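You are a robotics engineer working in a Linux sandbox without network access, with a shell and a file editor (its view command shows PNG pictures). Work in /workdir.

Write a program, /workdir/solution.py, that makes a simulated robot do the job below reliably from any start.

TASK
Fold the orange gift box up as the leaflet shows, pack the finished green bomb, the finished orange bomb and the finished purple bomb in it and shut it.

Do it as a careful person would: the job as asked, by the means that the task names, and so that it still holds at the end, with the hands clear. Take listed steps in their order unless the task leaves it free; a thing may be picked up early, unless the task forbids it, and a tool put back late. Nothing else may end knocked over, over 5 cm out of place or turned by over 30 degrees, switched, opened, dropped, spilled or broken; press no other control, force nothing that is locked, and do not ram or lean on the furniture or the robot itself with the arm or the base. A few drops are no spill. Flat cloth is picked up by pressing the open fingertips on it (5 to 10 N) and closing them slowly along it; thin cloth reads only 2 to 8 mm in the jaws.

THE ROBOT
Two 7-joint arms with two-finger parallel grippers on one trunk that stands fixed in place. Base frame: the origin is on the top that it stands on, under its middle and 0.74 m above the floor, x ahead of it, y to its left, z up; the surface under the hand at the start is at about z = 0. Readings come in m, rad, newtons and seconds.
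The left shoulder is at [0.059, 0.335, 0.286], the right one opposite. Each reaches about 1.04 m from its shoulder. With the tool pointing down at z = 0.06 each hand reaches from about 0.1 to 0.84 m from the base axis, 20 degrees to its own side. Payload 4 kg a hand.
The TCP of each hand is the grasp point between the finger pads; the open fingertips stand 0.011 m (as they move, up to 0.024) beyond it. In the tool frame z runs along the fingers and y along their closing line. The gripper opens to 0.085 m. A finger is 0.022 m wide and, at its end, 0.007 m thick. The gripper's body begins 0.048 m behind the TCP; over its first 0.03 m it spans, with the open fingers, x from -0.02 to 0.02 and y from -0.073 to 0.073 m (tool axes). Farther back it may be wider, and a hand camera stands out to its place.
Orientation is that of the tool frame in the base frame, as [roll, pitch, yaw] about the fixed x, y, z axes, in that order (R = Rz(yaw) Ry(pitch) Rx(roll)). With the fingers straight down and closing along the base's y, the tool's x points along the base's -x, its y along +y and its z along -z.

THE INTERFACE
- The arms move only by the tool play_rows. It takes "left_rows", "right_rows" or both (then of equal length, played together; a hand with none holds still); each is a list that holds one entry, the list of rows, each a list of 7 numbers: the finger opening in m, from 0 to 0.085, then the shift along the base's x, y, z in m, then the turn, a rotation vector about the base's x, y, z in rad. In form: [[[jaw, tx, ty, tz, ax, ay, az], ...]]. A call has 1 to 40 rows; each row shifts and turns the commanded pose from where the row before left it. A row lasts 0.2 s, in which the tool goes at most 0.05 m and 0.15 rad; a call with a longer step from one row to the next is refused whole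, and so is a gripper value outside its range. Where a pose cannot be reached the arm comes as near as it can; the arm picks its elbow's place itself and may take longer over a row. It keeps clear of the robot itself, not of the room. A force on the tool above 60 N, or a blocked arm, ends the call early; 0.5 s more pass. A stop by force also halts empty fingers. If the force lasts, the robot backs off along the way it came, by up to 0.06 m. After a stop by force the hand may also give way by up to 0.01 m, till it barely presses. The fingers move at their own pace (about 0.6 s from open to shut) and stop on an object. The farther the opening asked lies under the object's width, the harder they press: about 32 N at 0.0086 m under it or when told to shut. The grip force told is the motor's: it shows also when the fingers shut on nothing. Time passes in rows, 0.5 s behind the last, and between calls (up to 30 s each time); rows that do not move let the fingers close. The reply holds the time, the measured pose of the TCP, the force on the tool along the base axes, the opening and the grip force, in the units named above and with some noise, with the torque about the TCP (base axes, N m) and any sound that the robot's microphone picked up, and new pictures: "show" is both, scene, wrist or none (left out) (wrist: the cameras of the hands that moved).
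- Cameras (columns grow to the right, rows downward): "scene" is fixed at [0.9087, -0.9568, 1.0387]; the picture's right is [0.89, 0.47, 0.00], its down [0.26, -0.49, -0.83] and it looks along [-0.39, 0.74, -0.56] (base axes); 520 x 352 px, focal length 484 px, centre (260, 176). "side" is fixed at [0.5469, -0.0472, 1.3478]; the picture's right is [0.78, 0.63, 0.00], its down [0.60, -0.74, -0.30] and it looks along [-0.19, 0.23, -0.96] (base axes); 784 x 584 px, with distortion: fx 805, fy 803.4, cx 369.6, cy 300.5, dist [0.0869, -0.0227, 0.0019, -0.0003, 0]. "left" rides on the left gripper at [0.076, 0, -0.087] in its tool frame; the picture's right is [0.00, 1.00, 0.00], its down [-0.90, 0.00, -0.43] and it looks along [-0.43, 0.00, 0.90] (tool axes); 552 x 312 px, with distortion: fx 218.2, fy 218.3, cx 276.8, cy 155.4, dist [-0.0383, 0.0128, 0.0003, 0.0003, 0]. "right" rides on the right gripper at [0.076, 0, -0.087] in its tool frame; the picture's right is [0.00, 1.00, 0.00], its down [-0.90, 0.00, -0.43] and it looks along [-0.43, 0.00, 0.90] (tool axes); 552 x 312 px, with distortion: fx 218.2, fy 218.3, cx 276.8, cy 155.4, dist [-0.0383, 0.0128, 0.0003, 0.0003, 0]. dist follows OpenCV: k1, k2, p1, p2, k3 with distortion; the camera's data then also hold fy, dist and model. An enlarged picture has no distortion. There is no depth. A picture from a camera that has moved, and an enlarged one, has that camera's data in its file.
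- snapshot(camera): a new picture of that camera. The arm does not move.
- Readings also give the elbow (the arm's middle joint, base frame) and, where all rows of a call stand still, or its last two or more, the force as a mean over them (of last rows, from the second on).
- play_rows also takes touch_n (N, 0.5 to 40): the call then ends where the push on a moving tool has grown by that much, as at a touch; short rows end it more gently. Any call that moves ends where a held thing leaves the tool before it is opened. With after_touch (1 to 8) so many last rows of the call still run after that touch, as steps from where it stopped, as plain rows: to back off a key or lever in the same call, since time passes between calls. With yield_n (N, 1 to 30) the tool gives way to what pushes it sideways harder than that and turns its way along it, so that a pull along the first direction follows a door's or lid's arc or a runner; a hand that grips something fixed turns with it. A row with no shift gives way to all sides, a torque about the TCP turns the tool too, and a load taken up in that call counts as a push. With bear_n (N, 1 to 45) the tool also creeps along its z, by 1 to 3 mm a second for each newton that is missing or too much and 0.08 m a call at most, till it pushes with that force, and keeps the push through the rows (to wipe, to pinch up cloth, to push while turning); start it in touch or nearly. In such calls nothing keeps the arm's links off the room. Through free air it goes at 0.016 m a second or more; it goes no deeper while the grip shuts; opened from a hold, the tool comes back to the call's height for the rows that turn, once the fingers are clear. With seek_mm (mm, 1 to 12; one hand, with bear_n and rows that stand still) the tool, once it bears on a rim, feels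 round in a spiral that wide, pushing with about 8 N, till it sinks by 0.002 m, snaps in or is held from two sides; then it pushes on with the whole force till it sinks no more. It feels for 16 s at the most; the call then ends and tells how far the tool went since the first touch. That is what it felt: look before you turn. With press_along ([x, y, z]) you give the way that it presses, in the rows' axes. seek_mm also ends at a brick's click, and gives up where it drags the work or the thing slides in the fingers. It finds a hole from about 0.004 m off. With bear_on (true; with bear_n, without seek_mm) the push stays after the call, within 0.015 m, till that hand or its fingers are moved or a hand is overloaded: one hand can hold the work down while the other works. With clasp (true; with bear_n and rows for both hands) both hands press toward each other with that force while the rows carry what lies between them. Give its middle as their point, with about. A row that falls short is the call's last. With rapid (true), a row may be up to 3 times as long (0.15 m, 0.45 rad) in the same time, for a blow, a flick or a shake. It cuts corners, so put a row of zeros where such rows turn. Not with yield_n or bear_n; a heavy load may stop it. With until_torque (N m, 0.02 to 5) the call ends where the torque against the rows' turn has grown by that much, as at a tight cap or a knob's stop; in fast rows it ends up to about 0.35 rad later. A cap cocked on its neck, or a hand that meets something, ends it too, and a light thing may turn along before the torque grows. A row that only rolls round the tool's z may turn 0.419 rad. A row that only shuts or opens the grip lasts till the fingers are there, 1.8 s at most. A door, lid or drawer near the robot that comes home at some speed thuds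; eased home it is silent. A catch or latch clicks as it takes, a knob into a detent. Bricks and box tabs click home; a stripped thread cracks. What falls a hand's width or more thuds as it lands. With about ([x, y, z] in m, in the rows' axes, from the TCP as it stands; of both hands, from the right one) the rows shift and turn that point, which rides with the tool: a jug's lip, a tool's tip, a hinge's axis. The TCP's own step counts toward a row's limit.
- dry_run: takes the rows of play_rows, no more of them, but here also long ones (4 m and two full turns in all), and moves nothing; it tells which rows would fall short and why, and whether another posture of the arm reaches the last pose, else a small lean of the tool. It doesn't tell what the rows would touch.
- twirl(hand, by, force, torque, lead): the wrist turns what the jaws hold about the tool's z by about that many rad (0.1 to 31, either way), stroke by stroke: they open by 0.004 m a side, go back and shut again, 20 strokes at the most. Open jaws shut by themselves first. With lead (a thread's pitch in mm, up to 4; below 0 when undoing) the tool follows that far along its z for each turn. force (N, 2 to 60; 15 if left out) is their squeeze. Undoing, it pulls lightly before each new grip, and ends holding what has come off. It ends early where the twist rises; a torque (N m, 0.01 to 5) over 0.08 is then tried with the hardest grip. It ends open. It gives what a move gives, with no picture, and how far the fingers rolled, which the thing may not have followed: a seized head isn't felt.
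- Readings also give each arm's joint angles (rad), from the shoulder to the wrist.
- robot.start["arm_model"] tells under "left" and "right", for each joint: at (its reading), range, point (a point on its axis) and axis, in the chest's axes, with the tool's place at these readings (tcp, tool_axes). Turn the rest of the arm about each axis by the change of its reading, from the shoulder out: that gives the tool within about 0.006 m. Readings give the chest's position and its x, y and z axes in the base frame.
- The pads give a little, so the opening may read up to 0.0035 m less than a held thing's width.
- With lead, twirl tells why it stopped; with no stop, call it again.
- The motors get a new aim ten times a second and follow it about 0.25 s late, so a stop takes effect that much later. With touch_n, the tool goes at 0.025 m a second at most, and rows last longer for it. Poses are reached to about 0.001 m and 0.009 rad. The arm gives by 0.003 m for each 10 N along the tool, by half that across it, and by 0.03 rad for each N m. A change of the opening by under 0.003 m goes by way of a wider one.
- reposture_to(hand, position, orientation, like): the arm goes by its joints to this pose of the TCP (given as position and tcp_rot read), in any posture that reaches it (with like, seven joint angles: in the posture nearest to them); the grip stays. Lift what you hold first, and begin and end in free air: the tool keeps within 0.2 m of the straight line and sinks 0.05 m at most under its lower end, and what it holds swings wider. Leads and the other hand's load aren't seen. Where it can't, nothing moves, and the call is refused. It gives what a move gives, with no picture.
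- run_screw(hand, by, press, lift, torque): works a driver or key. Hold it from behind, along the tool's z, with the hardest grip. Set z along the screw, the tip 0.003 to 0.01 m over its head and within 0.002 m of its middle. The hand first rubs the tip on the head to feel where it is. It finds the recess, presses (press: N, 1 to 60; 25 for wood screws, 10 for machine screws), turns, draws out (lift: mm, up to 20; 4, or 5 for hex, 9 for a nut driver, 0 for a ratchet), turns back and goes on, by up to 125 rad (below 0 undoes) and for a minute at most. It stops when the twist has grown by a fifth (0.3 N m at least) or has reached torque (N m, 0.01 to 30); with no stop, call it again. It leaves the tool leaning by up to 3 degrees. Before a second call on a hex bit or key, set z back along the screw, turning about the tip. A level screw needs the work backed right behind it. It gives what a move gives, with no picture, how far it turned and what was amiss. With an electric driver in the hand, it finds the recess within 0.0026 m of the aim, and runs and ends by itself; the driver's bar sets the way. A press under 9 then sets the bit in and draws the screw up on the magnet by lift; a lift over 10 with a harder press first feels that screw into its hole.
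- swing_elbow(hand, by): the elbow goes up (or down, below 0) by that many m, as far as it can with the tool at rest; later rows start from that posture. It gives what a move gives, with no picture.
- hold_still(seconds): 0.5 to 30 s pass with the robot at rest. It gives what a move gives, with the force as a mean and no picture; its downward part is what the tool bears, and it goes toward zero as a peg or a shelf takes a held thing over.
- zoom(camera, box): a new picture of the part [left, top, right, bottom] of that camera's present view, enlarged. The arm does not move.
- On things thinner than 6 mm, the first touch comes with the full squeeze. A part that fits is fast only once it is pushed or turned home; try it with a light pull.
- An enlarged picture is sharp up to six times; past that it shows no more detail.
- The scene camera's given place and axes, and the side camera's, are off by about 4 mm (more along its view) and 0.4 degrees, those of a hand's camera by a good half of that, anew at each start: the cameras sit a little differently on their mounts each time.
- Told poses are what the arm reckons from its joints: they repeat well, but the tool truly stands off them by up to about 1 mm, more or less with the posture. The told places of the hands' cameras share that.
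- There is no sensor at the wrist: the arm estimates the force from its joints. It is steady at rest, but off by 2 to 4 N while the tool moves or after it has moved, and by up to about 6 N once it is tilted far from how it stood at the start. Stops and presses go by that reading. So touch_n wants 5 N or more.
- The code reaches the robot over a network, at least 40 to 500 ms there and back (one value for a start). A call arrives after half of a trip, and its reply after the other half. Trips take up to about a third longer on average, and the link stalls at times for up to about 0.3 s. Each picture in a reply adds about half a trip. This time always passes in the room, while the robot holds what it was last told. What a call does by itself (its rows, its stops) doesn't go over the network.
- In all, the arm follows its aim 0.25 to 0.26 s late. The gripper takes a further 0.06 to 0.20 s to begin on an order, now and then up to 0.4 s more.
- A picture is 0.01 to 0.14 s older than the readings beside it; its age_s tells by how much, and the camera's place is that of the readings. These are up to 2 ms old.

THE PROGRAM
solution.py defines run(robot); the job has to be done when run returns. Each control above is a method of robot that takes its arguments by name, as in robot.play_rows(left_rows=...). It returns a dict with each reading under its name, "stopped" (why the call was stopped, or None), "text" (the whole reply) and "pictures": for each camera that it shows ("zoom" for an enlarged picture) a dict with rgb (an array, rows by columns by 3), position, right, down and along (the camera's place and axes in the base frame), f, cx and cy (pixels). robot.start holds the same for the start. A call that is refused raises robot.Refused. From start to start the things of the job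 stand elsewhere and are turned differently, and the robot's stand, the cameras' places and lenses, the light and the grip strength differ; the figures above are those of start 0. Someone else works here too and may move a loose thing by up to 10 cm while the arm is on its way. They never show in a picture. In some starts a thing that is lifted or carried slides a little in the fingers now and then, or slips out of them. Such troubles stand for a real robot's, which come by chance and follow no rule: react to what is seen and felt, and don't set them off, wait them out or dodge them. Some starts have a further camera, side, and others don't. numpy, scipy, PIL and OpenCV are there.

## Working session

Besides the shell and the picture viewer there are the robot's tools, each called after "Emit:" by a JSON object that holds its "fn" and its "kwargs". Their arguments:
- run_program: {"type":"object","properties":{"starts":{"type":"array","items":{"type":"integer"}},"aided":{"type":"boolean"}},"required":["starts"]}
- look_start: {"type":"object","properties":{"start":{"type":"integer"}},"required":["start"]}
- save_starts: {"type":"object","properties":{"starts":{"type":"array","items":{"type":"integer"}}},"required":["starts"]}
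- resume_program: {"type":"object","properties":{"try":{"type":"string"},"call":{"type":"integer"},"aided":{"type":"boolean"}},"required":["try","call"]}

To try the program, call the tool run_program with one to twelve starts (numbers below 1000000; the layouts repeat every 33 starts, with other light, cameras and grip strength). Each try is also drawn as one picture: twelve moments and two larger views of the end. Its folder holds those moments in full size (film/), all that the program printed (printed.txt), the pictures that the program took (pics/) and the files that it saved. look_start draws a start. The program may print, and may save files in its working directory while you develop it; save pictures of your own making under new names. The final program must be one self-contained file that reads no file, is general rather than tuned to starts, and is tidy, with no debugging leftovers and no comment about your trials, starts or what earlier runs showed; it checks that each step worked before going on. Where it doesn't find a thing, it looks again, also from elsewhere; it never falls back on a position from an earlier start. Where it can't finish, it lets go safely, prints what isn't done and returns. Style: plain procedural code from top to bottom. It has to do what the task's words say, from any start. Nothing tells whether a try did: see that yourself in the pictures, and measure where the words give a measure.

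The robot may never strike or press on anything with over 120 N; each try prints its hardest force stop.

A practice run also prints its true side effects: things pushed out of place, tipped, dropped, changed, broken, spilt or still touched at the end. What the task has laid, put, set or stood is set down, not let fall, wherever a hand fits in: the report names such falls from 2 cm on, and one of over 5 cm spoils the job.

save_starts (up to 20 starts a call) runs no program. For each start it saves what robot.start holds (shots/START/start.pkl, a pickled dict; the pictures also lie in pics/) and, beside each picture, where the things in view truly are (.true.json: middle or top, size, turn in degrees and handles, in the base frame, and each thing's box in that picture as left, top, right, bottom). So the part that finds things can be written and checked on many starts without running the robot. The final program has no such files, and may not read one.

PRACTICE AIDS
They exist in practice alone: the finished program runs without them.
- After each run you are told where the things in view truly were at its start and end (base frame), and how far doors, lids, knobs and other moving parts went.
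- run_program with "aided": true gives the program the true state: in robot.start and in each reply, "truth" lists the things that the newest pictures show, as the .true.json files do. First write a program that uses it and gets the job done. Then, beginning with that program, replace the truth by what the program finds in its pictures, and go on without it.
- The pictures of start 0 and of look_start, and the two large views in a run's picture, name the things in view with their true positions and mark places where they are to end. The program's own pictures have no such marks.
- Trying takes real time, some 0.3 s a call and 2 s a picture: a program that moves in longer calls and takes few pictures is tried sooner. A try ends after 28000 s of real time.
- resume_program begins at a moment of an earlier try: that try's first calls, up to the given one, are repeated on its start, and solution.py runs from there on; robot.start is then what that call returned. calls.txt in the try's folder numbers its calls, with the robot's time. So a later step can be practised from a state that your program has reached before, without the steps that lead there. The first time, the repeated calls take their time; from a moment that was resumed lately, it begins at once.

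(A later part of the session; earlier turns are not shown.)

```bash
cd /workdir && wc -l src/*.py && cat mk.sh && cat src/a_core.py src/d_place.py
```

```text
   312 src/a_core.py
    74 src/b_model.py
    26 src/c_see.py
   278 src/c_track.py
   179 src/c_view.py
   237 src/d_fold.py
   382 src/d_place.py
    42 src/dev.py
   205 src/e_pack.py
    73 src/f_shut.py
   252 src/g_main.py
  2060 total
#!/bin/bash
# development build: sources + dev helpers + experiment
cat src/[a-y]_*.py src/dev.py "$@" > solution.py; python3 -m py_compile solution.py
import re
from functools import partial
from types import SimpleNamespace

import cv2
import numpy as np
from scipy import ndimage, optimize
from scipy.spatial.transform import Rotation

HANDS, SIDES = ('left', 'right'), (1, -1)
SHOULDER = {'left': np.array([60., 330., 286.]), 'right': np.array([60., -330., 286.])}
UPPER_ARM, FOREARM, WRIST_BACK = 421., 314., 309.5
BOMB_RADIUS, BOARD_HEIGHT = 25.5, 12.
BOMB_TILTS = (62, 110)  # a fallen bomb rests on its cup's side, or on the cup's rim and the ball
CRUISE = 300.  # the TCP's height at which a hand and its load pass over the open lid

# The robot, its latest readings, the hands' commanded poses and what is known of the scene.
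S = SimpleNamespace(robot=None, last=None, aim={}, holder=None, clicked=False, rehearsal=None, too_tight=[], out_of_reach=[],
                    box=None, angles={}, hoped={}, mounts={}, bombs={}, table=None, board=None, leaflet=None, things=[])


class Failed(Exception):
    """A step could not be done."""


# ---------------------------------------------------------------- geometry (mm and degrees)

def sin(a):
    return np.sin(np.radians(a))


def cos(a):
    return np.cos(np.radians(a))


def angle_of(x, y):
    return np.degrees(np.arctan2(y, x))


def wrap(a):
    return (a + 180) % 360 - 180


def turn(x=0., y=0., z=0.):
    return cv2.Rodrigues(np.radians([x, y, z]))[0]


def pointing_down(yaw):
    return np.array([[cos(yaw), sin(yaw), 0], [sin(yaw), -cos(yaw), 0], [0, 0, -1.]])


def to_world(points, box=None):
    x, y, yaw = S.box if box is None else box
    return np.asarray(points, float) @ turn(z=yaw).T + [x, y, 0]


def to_box(points, box=None):
    x, y, yaw = S.box if box is None else box
    return (np.asarray(points, float) - [x, y, 0]) @ turn(z=yaw)


def angle(crease):
    return S.angles.get(crease, 0)


def tip_length(gap):
    """How far the fingertips stand beyond the TCP."""
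    return 24 - np.sqrt(57 ** 2 - 5 ** 2) + np.sqrt(57 ** 2 - (gap / 2 - 5) ** 2)


def world_pose(point, axes, gap=0., x=0., y=0.):
    """The pose (TCP, axes, opening) that puts the point (x, y) of the fingertips' plane at `point`."""
    return np.asarray(point, float) - axes @ [x, y, tip_length(gap)], axes, gap


def at(side, X, Y, Z, yaw=-90, lean=0, fwd=0, gap=0, x=0, y=0):
    """A pose in the box's frame, mirrored for side -1; the hand leans outward by `lean` and to the front by `fwd`."""
    axes = turn(z=S.box[2]) @ turn(y=side * lean) @ turn(x=fwd) @ pointing_down(yaw if side > 0 else 180 - yaw)
    return world_pose(to_world([side * X, Y, Z]), axes, gap, x, side * y)


def ready(side):
    """Where a hand waits and has the box in view: as nearly abreast of it as there is room for."""
    def swung(by):
        place, axes, gap = at(side, 200, -50, 230, yaw=-20, lean=20, gap=85)
        return to_world(turn(z=-side * by) @ to_box(place)), turn(z=-side * by) @ axes, gap

    if S.rehearsal is not None:
        return ()
    return max(map(swung, (0, 12, -12, 24, 36, -24, 48, 60, -40, 72, -56, 84)),
               key=lambda pose: min(hand_room(arm(side), *pose[:2], S.things + ROBOT_PARTS), pose[0][0] - 150, 10))


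def backed(pose, distance):
    """The pose drawn back along the fingers."""
    return pose[0] - distance * pose[1][:, 2], pose[1], pose[2]


def shifted(pose, dx=0., dy=0., dz=0., gap=None):
    return pose[0] + [dx, dy, dz], pose[1], pose[2] if gap is None else gap


def high(pose):
    return shifted(pose, dz=max(CRUISE - pose[0][2], 0))


# ---------------------------------------------------------------- motion

def call(control, **arguments):
    try:
        S.last = control(**arguments)
    except S.robot.Refused as why:
        raise Failed(str(why)) from None
    S.clicked |= 'click' in S.last['text']
    dbg_note(S.last)


def measured(hand):
    axes = Rotation.from_euler('xyz', S.last[hand + '_tcp_rot']).as_matrix()
    return 1000 * np.array(S.last[hand + '_position']), axes, 1000 * S.last[hand + '_finger_gap']


def tip(hand):
    """Where the fingertips' middle is, in the box's frame."""
    place, axes, gap = measured(hand)
    return to_box(place + axes[:, 2] * tip_length(gap))


def force(hand):
    return np.array(S.last[hand + '_contact_force']) @ turn(z=S.box[2])


def sync(hand):
    place, axes, gap = measured(hand)
    S.aim[hand] = place, axes, S.aim[hand][2] if hand in S.aim else min(max(gap, 0), 85)


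def split(hand, pose):
    """A pose's tilt (a rotation vector) and yaw, the yaw unwound as the wrist has to hold it."""
    place, axes, _ = pose
    yaw = angle_of(axes[0, 0] - axes[1, 1], axes[1, 0] + axes[0, 1])
    reach = place - WRIST_BACK * axes[:, 2] - SHOULDER[hand]
    outward = angle_of(reach[0], reach[1])
    tilt = Rotation.from_matrix(axes @ pointing_down(yaw).T).as_rotvec(degrees=True)
    return tilt, outward + wrap(yaw - outward)


def rows_for(keys, step):
    """Rows that take the hands through keys: dicts of hand -> pose, with 'rows' for a least number of rows."""
    hands = [hand for hand in HANDS if any(hand in key for key in keys)]
    rows, owners = {hand: [] for hand in hands}, []
    now = {hand: S.aim[hand] for hand in hands}
    for index, key in enumerate(keys):
        count, ends = key.get('rows', 1), {}
        for hand in hands:
            a, b = now[hand], key.get(hand, now[hand])
            (tilt_a, yaw_a), (tilt_b, yaw_b) = split(hand, a), split(hand, b)
            ends[hand] = a, b, tilt_a, tilt_b, yaw_a, yaw_b
            swing = np.linalg.norm(tilt_b - tilt_a) + abs(yaw_b - yaw_a)
            count = max(count, int(np.ceil(max(np.linalg.norm(b[0] - a[0]) / key.get('step', step), swing / 8) - 1e-6)))
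        for hand in hands:
            a, b, tilt_a, tilt_b, yaw_a, yaw_b = ends[hand]
            before = a[1]
            for t in np.arange(1, count + 1) / count:
                axes = turn(*(tilt_a + t * (tilt_b - tilt_a))) @ pointing_down(yaw_a + t * (yaw_b - yaw_a))
                gap = np.clip(a[2] + t * (b[2] - a[2]), 0, 85)
                spin = Rotation.from_matrix(axes @ before.T).as_rotvec()
                rows[hand].append([float(v) for v in (gap / 1000, *(b[0] - a[0]) / count / 1000, *spin)])
                before = axes
            now[hand] = b
        owners += [index] * count
    return rows, now, owners


def unwound(keys):
    """The keys, with a way up over the lid and down again wherever a wrist has to turn far in free air."""
    now, safe = dict(S.aim), []
    for key in keys:
        far = [hand for hand in HANDS if hand in key and 90 < min(now[hand][0][2], key[hand][0][2]) < CRUISE - 1
               and abs(split(hand, key[hand])[1] - split(hand, now[hand])[1]) > 185]
        safe += [{hand: high(poses[hand]) for hand in far} for poses in (now, key) if far] + [key]
        now.update(key)
    return safe


def play(keys, step=40, carrying=False, roughly=False, **options):
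    """Move through the keys. Returns whether a touch (or the loss of what is carried) ended the move; fails on other stops.

    Rows are relative, so their errors add up; in free air the reckoning is set right by the readings."""
    if S.rehearsal is not None:
        S.rehearsal += keys
        return False
    keys = unwound(keys)
    rows, ends, owners = rows_for(keys, step)
    for first in range(0, len(owners), 40):
        call(S.robot.play_rows, **{hand + '_rows': [rows[hand][first:first + 40]] for hand in rows}, **options)
        why = S.last['stopped'] or ('a pose is out of reach' if 'short by' in S.last['text'] else None)
        if not why:
            continue
        dbg_stop(why)
        for hand in rows:
            sync(hand)
        if roughly and not S.last['stopped']:
            return False
        if 'held thing' in why and not carrying:
            row = re.search(r'row (\d+)', why)
            done = owners[min(first + (int(row.group(1)) - 1 if row else 0), len(owners) - 1)]
            goals = {hand: pose for key in keys[:done + 1] for hand, pose in key.items() if hand in HANDS}
            return play([{**keys[done], **goals}] + keys[done + 1:], step, False, roughly, **options)
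        if 'held thing' in why or 'changed by' in why:
            return True
        raise Failed(why)
    S.aim.update(ends)
    for hand in rows:
        if ends[hand][0][2] > 110 and np.linalg.norm(measured(hand)[0] - ends[hand][0]) > 1.5:
            sync(hand)
    return False


def move(hand, poses, **options):
    """Move one hand through poses; a pair (pose, n) takes n rows at least."""
    return play([{hand: p[0], 'rows': p[1]} if len(p) == 2 else {hand: p} for p in poses], **options)


def travel(goals):
    """Bring hands to their poses, over the top of all that stands on the table and in a bow round the trunk."""
    def midway(hand):
        a, b = high(S.aim[hand]), high(goals[hand])
        (tilt_a, yaw_a), (tilt_b, yaw_b), (x, y, z) = split(hand, a), split(hand, b), (a[0] + b[0]) / 2
        return np.array([max(x, 300 - 0.3 * abs(y)), y, z]), turn(*(tilt_a + tilt_b) / 2) @ pointing_down((yaw_a + yaw_b) / 2), b[2]

    if S.rehearsal is not None:
        return
    far = [hand for hand in goals if np.linalg.norm((goals[hand][0] - S.aim[hand][0])[:2]) > 50]
    if far:
        play([{hand: high(S.aim[hand]) for hand in far}, {hand: midway(hand) for hand in far}, {hand: high(goals[hand]) for hand in far}], roughly=True)
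    if any(not np.allclose(a, b, atol=slack) for hand in goals for a, b, slack in zip(goals[hand], S.aim[hand], (3, 0.02, 0.1))):
        play([goals])


def wait(seconds):
    if S.rehearsal is None:
        call(S.robot.hold_still, seconds=seconds)


def raise_elbow(hand):
    """Swing an elbow that has drifted toward the other arm back up."""
    tcp, axes, _ = measured(hand)
    drift = 1000 * np.array(S.last[hand + '_elbow']) - elbow_for(hand, tcp - WRIST_BACK * axes[:, 2])
    if drift[1] * np.sign(SHOULDER[hand][1]) < -40:
        call(S.robot.swing_elbow, hand=hand, by=0.1)
        dbg_log('elbow', drift, 1000 * np.array(S.last[hand + '_elbow']) - elbow_for(hand, tcp - WRIST_BACK * axes[:, 2]), S.last['text'][:150])


def touch(hand, pose, newtons=6):
    """Creep toward the pose until something is felt; tells whether it was."""
    return move(hand, [pose], step=2, touch_n=newtons)


def hold_down(hand, pose, way, newtons=35):
    """Come by way of some poses, press the card onto the table and keep pressing while the other hand works."""
    move(hand, way + [backed(pose, 16)])
    if S.rehearsal is not None:
        S.rehearsal += [{'pressed': pose[0] + pose[1] @ [0, y * pose[2] / 2, 24]} for y in (1, -1)]
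        return
    raise_elbow(hand)
    if not touch(hand, backed(pose, -12)):
        raise Failed('the card was not felt under the hand')
    still = [[S.aim[hand][2] / 1000] + [0.] * 6] * 6
    call(S.robot.play_rows, **{hand + '_rows': [still]}, bear_n=newtons, bear_on=True, press_along=[0, 0, -1])
    sync(hand)
    S.holder = hand, way
    dbg('hold', hand)


def let_go():
    """Take the pressing hand off the card and back the way it came."""
    if S.holder:
        (hand, way), S.holder = S.holder, None
        move(hand, [(shifted(S.aim[hand], dz=28), 4)])
        sync(hand)
        move(hand, way[::-1] + [ready(1 if hand == arm(1) else -1)])
        sync(hand)


def begin(robot):
    S.robot, S.last, S.aim = robot, robot.start, {}
    for hand in HANDS:
        sync(hand)


def arm(side):
    """The hand on that side of the box."""
    return HANDS[0 if side * sin(S.box[2]) > 0 else 1]


def other(hand):
    return HANDS[hand == 'left']


def go_home():
    """Bring each hand in front of its shoulder, with the elbow up and the wrist in the middle of its range."""
    for hand in sorted(HANDS, key=lambda hand: abs(measured(hand)[0][1] - SHOULDER[hand][1])):
        for x, y, z in ((0.38, 1, 0.32), (0.38, 1.4, 0.38), (0.45, 0.8, 0.42)):
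            try:
                call(S.robot.reposture_to, hand=hand, position=[x, y * SHOULDER[hand][1] / 1000, z], orientation=[np.pi, 0., 0.],
                     like=[0., 0.1, 0., 1.65, 0., 1.4, 0.])
                break
            except Failed as why:
                dbg_log('home refused', hand, why)
                continue
        sync(hand)


# ---------------------------------------------------------------- where to work
# A `room` is a function that tells, for many poses of the box, how far some steps stay from all limits (-inf once it is under `least`).

# Balls that cover a hand: x, y and the distance behind the fingertips in the tool frame, and the radius.
HAND_BALLS = np.array([[0, 0, 8, 13], [0, 0, 45, 28], [0, 42, 78, 24], [0, -42, 78, 24], [0, 0, 130, 45], [80, 0, 122, 24],
                       [55, 25, 172, 30], [55, -25, 172, 30], [0, 0, 230, 45], [0, 0, 333, 50]], float)


def hand_balls(tcp, axes):
    return tcp[..., None, :] + (HAND_BALLS[:, :3] * [1, 1, -1] + [0, 0, 24]) @ axes.T


def rehearse(steps):
    """The poses, in the box's frame, that each side's hand takes in these steps, those taken together, and the spots that are pressed on."""
    kept = S.box, S.aim, S.holder
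    S.box, S.aim, S.rehearsal = (0, 0, 90), dict(S.aim), []
    for step, *arguments in steps:
        step(*arguments)
    poses, pairs = {side: [] for side in SIDES}, []
    for key in S.rehearsal:
        for side in SIDES:
            if key.get(arm(side)):
                place, axes = to_box(key[arm(side)][0]), turn(z=-90) @ key[arm(side)][1]
                for before, was in poses[side][-1:]:
                    swing = Rotation.from_matrix(axes @ was.T).as_rotvec(degrees=True)
                    if 50 < np.linalg.norm(place - before) and np.linalg.norm(swing) < 60:
                        poses[side].append(((place + before) / 2, turn(*swing / 2) @ was))
                poses[side].append((place, axes))
        if all(poses.values()):
            pairs.append([poses[side][-1] for side in SIDES])
    pressed = [to_box(key['pressed']) for key in S.rehearsal if 'pressed' in key]
    (S.box, S.aim, S.holder), S.rehearsal = kept, None
    return poses, pairs, pressed


def thinned(rows, size):
    """One of the rows for each cell of that size."""
    return rows[np.unique(np.round(rows / size), axis=0, return_index=True)[1]]


def dot(a, b):
    return (a * b).sum(-1, keepdims=True)


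def elbow_for(hand, wrist):
    """Where the elbow is when it is up."""
    length = np.linalg.norm(wrist - SHOULDER[hand], axis=-1, keepdims=True)
    out = (wrist - SHOULDER[hand]) / length
    up = [0, 0, 1] - out * out[..., 2:]
    run = np.clip((UPPER_ARM ** 2 - FOREARM ** 2 + length ** 2) / (2 * length), -UPPER_ARM, UPPER_ARM)
< truncated lines 381-415 >
... S.things)
    raised = card[card[:, 2] > 14]
    return np.minimum(room, clearance(*placed_at(raised, boxes), raised[:, 2], -5, ROBOT_PARTS)) if len(raised) else room


def table_room(boxes, card, pressed=()):
    """How far the floor's middle, the spots that bear a load and, with some to spare, the card's middle lie from the table's edge."""
    filled = lattice((-90, 90), (-25, 25), [0]) if angle('tuck') > 28 else []
    support = np.array([[0, 10, 0], *filled, *pressed, card.mean(0)])
    return (on_map(S.table, *placed_at(support, boxes)) - np.r_[np.full(len(support) - 1, 5), 42]).min(-1)


def ball_room(boxes, balls):
    return clearance(*placed_at(balls, boxes), balls[:, 2], balls[:, 3], S.things + ROBOT_PARTS)


def as_row(pose):
    """A pose as nine numbers of like weight: its TCP, the way of its fingers and the way to its camera."""
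    return [*pose[0], *(300 * pose[1][:, 2]), *(100 * pose[1][:, 0])]


def from_rows(rows, boxes):
    """The TCPs, fingers and cameras of such rows in the base frame, for many poses of the box."""
    return [np.stack(np.broadcast_arrays(*placed_at(part, boxes * [shift, shift, 1]), part[:, 2]), -1)
            for part, shift in ((rows[:, :3], 1), (rows[:, 3:6] / 300, 0), (rows[:, 6:9] / 100, 0))]


def arm_room(boxes, rows, side, hand):
    """The reach of the given hand, or else of the hand on that side of the box."""
    room = np.zeros(len(boxes))
    for name in HANDS:
        mine = np.full(len(boxes), name == hand) if hand else (side * sin(boxes[:, 2]) > 0) == (name == 'left')
        room[mine] = reach_margin(name, *from_rows(rows, boxes[mine])).min(-1)
    return room


def arms_apart(boxes, pairs):
    """How far each arm stays from the other arm and its hand, and the box from a turn at which the hands would change sides."""
    ends, chains = [np.stack(from_rows(rows, boxes)) for rows in (pairs[:, :9], pairs[:, 9:])], []
    for hand, (mine, others) in zip(HANDS, (ends, ends[::-1])):
        tcp, fingers, _ = np.where(sin(boxes[:, 2, None, None]) > 0, mine, others)
        wrist = tcp - WRIST_BACK * fingers
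        elbow = elbow_for(hand, wrist)
        chains.append([(SHOULDER[hand] + elbow) / 2, elbow, (elbow + wrist) / 2, wrist, (2 * wrist + tcp) / 3])
    gaps = [np.linalg.norm(a - b, axis=-1).min(-1) for i, a in enumerate(chains[0]) for j, b in enumerate(chains[1]) if min(i, j) < 3]
    return np.minimum(np.min(gaps, 0) - 130, 200 * abs(sin(boxes[:, 2])) - 10)


def room_within(limits):
    def room(boxes, least=-np.inf):
        margin = np.min([np.full(len(boxes), 99.)] + [apart(boxes, place) - 15 for place in S.too_tight], 0)
        for limit, *arguments in limits:
            for part in np.array_split(np.flatnonzero(margin >= least), len(boxes) // 3000 + 1):
                margin[part] = np.minimum(margin[part], limit(boxes[part], *arguments))
        return np.where(margin < least, -np.inf, margin)
    return room


def room_for(steps, shapes, hand=None):
    """The room of these steps, in which the card takes these shapes; with `hand`, that hand does them alone."""
    poses, pairs, pressed = rehearse(steps)
    limits = [(table_room, card_points(shapes[:1]), pressed), (card_room, card_points(shapes))]
    for side in filter(poses.get, SIDES):
        balls = np.concatenate([np.c_[hand_balls(*pose), HAND_BALLS[:, 3]] for pose in poses[side]])
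        limits += [(arm_room, thinned(np.array([as_row(pose) for pose in poses[side]]), 40), side, hand), (ball_room, thinned(balls, 20))]
    if pairs:
        limits += [(arms_apart, thinned(np.array([as_row(a) + as_row(b) for a, b in pairs]), 70))]
    return room_within(limits)


def any_of(rooms):
    return lambda boxes, least=-np.inf: np.max([room(boxes, least) for room in rooms], 0)


def all_of(rooms):
    return lambda boxes, least=-np.inf: room_within([(room, least) for room in rooms])(boxes, least)


def roomiest(rooms):
    """The key of the first room that is ample where the box now is, else of the largest."""
    return max(rooms, key=lambda key: min(rooms[key](S.box[None])[0], 25))


def lattice(*ranges):
    return np.stack(np.meshgrid(*ranges, indexing='ij'), -1).reshape(-1, len(ranges)).astype(float)


def offset(a, b):
    """The step from the pose b of the box to a."""
    step = np.array(a, float) - b
    step[..., 2] = wrap(step[..., 2])
    return step


def apart(a, b):
    """How far two poses of the box lie apart, as its outer parts feel it."""
    return np.linalg.norm(offset(a, b) * [1, 1, 2.6], axis=-1)


def best_place(room, effort=lambda boxes: 0):
    """The best pose of the box and the room that it leaves: the best few of a coarse grid are each improved on ever finer ones."""
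    def ranked(boxes, least):
        margin = room(boxes, least)
        order = np.argsort(0.07 * abs(wrap(boxes[:, 2] - 90)) + 0.015 * apart(boxes, S.box) + effort(boxes) - np.minimum(margin, 24))
        return boxes[order], margin[order]

    places = lattice(range(115, 520, 15), range(-360, 361, 20), range(-175, 180, 10))
    for least in (-12, -40, -150):
        boxes, margin = ranked(places, least)
        if margin[0] > -np.inf:
            break
    seeds, boxes = [], boxes[margin > -np.inf]
    while len(boxes) and len(seeds) < 16:
        seeds.append(boxes[0])
        boxes = boxes[apart(boxes, boxes[0]) > 25 + 8 * len(seeds)]
    around = lattice(range(-10, 11, 5), range(-12, 13, 6), range(-6, 7, 3))
    boxes, margin = ranked((np.array(seeds)[:, None] + around).reshape(-1, 3), least)
    boxes, margin = ranked(boxes[0] + around / 2, least)
    return boxes[0], margin[0]


# ---------------------------------------------------------------- moving the box

def park(hand):
    """Take a hand out of the other's way."""
    travel({hand: world_pose([330, 1.55 * SHOULDER[hand][1], 300], pointing_down(0))})


def make_pushes():
    """Pushes on the flat blank's edges: the panel, the spot, the way into the card, and the blank's move after each stretch."""
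    middle, radius, stretches = np.array([0., 48., 0.]), 168., np.array([0, 8, 16, 28, 44, 62, 82, 105, 130])
    pushes = []
    for side in SIDES:
        for panel, X, Y, inward in (
                ('front', 30, -119, 90), ('front', 80, -119, 90), (('ear', side, -1), 151.5, -84, 180), (('ear', side, 1), 151.5, 84, 180),
                (('inner', side), 188, -49, 90), (('inner', side), 228, -47, 90), (('inner', side), 188, 49, -90),
                (('inner', side), 228, 47, -90), (('inner', side), 248.5, -28, 180), (('inner', side), 248.5, 28, 180),
                (('wing', side), 158, 179, 180), (('wing', side), 135, 201, -110), ('tuck', 94, 245, 180), ('tuck', 45, 282, -90)):
            spot, normal = np.array([side * X, Y, 0.]), np.array([side * cos(inward), sin(inward), 0.])
            for slant in (-12, 0, 12):
                way = turn(z=slant) @ normal
                spin = np.cross(spot - middle, way)[2] / radius ** 2
                moves = [[*(middle + t * np.sinc(spin * t / 2 / np.pi) * turn(z=np.degrees(spin * t / 2)) @ way
                            - turn(z=np.degrees(spin * t)) @ middle)[:2], np.degrees(spin * t)]
                         for t in stretches / np.hypot(1, spin * radius)]
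                pushes.append((panel, spot, normal, moves))
    return pushes


def composed(boxes, moves):
    """Poses of the box after moves given in its own frame."""
    c, s = cos(boxes[..., 2]), sin(boxes[..., 2])
    return boxes + np.stack(np.broadcast_arrays(c * moves[..., 0] - s * moves[..., 1], s * moves[..., 0] + c * moves[..., 1], moves[..., 2]), -1)


def tabulated(function):
    """A quick stand-in for a function of the box's pose."""
    table = np.stack([function(lattice(range(40, 581, 15), range(-450, 451, 15), [yaw])).reshape(37, 61) for yaw in range(-180, 181, 6)], -1)
    return lambda boxes: ndimage.map_coordinates(table, np.moveaxis((offset(boxes, 0) - [40, -450, -180]) / [15, 15, 6], -1, 0), order=1, cval=-99)


def cell_of(boxes, centre):
    """The poses' cells in a grid that is finest around the centre."""
    steps = offset(boxes, centre) * [1, 1, 2.6]
    return np.int32(np.clip(np.rint(np.sign(steps) * np.sqrt(abs(steps) / 1.5)), -20, 20) + 20) @ [41 * 41, 41, 1]


def push_search():
    """A function that searches all series of pushes. It yields, push by push, the poses newly reached (one for each cell around a centre),
    the nearest first, and the first push of the series to that one: the hand, its axes, the spot, the way in and the blank's poses."""
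    shape, card = folded(S.angles), card_points([S.angles])
    spots, normals, moves = map(np.array, zip(*[push[1:] for push in make_pushes() if shape[push[0]][:, 2].max() < 4]))
    clear = tabulated(lambda boxes: np.minimum(card_room(boxes, card), table_room(boxes, card) + 8))
    ground, ways = np.stack([MAP_X, MAP_Y, 0 * MAP_X], -1), [(hand, pointing_down(yaw)) for yaw in (0, 90, -90) for hand in HANDS]
    finger_rooms = np.stack([np.min([hand_room(hand, ground + [0, 0, 24], axes, S.things + ROBOT_PARTS), S.table - 6,
                                     reach_margin(hand, ground + [0, 0, 160], axes[:, 2], axes[:, 0])], 0) for hand, axes in ways], -1)
    finger_rooms = np.minimum(finger_rooms, 30 + 10 * np.array([axes[0, 0] for _, axes in ways]))
    for hand, place in S.out_of_reach:
        finger_rooms[disc(*place[:2], 50) < 0, HANDS.index(hand)::2] = -1

    def search(centre):
        beam, firsts, seen, least = S.box[None], None, [], min(clear(S.box[None])[0] - 2, 8)
        while len(beam):
            boxes = composed(beam[:, None, None], moves)
            tips = composed(boxes, (spots - 14 * normals)[:, None])
            rooms = np.minimum.accumulate(on_map(finger_rooms, tips[..., 0], tips[..., 1]), 2)
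            free = np.logical_and.accumulate(clear(boxes) > least, -1) & (rooms.max(-1) > 8)
            free[..., 0] = False
            found = np.argwhere(free)[np.argsort(apart(boxes[free], centre))]
            cells, index = np.unique(cell_of(boxes[tuple(found.T)], centre), return_index=True)
            found = found[np.sort(index[~np.isin(cells, seen)])]
            firsts = [firsts[i] if firsts else (*ways[rooms[i, j, k].argmax()], spots[j], normals[j], boxes[i, j, :k + 1]) for i, j, k in found]
            beam, seen = boxes[tuple(found.T)], np.union1d(seen, cells)
            if firsts:
                yield beam, firsts[0]
    return search


def plan_push(search, goal):
    """The first of a few pushes that bring the blank nearest to the goal."""
    best = apart(S.box, goal), None
    for count, (boxes, first) in enumerate(search(goal), 1):
        best = min(best, (apart(boxes[0], goal) + 5 * count, first), key=lambda plan: plan[0])
        if best[0] < 5 * count + 8:
            break
    return best[1]


def push_blank(hand, axes, spot, normal, boxes):
    def finger(box, off=0., z=-1.):
        way = turn(z=box[2]) @ normal
        return world_pose(to_world(spot, box) - way * (off + abs(way @ axes) @ [11, 7, 0]) + [0, 0, z], axes)

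    hover = max(card_points([S.angles])[:, 2].max() + 30, 130)
    park(other(hand))
    try:
        travel({hand: finger(boxes[0], 6, hover)})
        move(hand, [finger(boxes[0], 6, 25), (finger(boxes[0], 6), 4)] + [finger(box) for box in boxes] + [finger(boxes[-1], 4)], step=7)
    except Failed:
        S.out_of_reach.append((hand, measured(hand)[0]))
        raise
    move(hand, [finger(boxes[-1], 4, hover)])
    S.box = boxes[-1]
    dbg('pushed to %s' % S.box, hand)


def push_into(room, slack):
    """Push the blank, with a look after each push, to the best place that pushes can reach."""
    search, pushes = push_search(), np.full(41 ** 3, 100)
    for count, (boxes, _) in enumerate(search(S.box), 1):
        pushes[cell_of(boxes, S.box)] = count
    goal, margin = best_place(room, lambda boxes: 0.7 * pushes[cell_of(boxes, S.box)])
    dbg('room %.0f, %.0f at %s' % (room(S.box[None])[0], margin, goal))
    for count in range(40):
        push = room(S.box[None])[0] < min(margin, 20) - slack - count / 4 and plan_push(search, goal)
        if not push:
            break
        push_blank(*push)
        look_from_above()


def on_front_wall(side, yaw, Z=45, gap=0, box=None):
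    box = S.box if box is None else box
    return world_pose(to_world([side * 30, -51, Z], box), pointing_down(box[2] + yaw), gap)


def reach_front_wall(side, yaw):
    move(arm(side), [on_front_wall(side, yaw, 200), on_front_wall(side, yaw)])


def plan_carry(goal):
    """The grip and the box's poses for the first stretch of a way to the goal, straight or by one stop, on which all has room."""
    def stretches(starts, ends):
        ways = starts[..., None, :] + np.linspace(0, 1, 13)[:, None] * offset(ends, starts)[..., None, :]
        margins = np.array([room(ways[:, 1:].reshape(-1, 3), -30).reshape(len(ways), -1).min(1) for room in rooms])
        return ways, margins.argmax(0), margins.max(0)

    grips = [(hand, side, yaw) for hand in HANDS for side in SIDES for yaw in (0, 180)]
    rooms = [room_for([(reach_front_wall, side, yaw)], [S.angles], hand) for hand, side, yaw in grips]
    stops = goal[None]
    if stretches(S.box, stops)[2][0] < 5:
        stops = np.r_[stops, lattice(range(130, 520, 25), range(-360, 361, 30), range(-180, 180, 15))]
        stops = stops[(any_of(rooms)(stops, 5) > 0) & (apart(stops, S.box) > 30) | (apart(stops, goal) == 0)]
    ways, best, margins = stretches(S.box, stops)
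    choice = np.argmax(np.min([margins, stretches(stops, goal)[2]], 0).clip(-99, 10) - 0.01 * (apart(stops, S.box) + apart(stops, goal)))
    return *grips[best[choice]], ways[choice]


def carry(hand, side, yaw, way):
    """Slide the box along a way, holding it by its front wall."""
    park(other(hand))
    travel({hand: on_front_wall(side, yaw, 200, 30)})
    move(hand, [on_front_wall(side, yaw, 45, 30), (on_front_wall(side, yaw), 6)])
    move(hand, [on_front_wall(side, yaw, 47, 0, box) for box in way[::2]] + [on_front_wall(side, yaw, 45, 0, way[-1])], step=12)
    S.box = way[-1]
    move(hand, [(on_front_wall(side, yaw, 45, 30), 4), on_front_wall(side, yaw, 200, 30)])
    dbg('carried to %s' % S.box, hand)


def carry_into(room, slack):
    goal, margin = best_place(room)
    dbg('room %.0f, %.0f at %s' % (room(S.box[None])[0], margin, goal))
    for _ in range(4):
        if room(S.box[None])[0] < min(margin, 20) - slack and apart(S.box, goal) > 5:
            carry(*plan_carry(goal))
            look_from_above()


def make_room(room, slack=5):
    """Push or carry the box until the coming steps have room, bring the hands to its sides and look at it."""
    if room(S.box[None])[0] < min(10, 20 - slack):
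        (carry_into if angle('front') > 70 else push_into)(room, slack)
    if room(S.box[None])[0] < -35:
        raise Failed('there is no room for the next step')
    travel({arm(side): ready(side) for side in SIDES})
    look()
```

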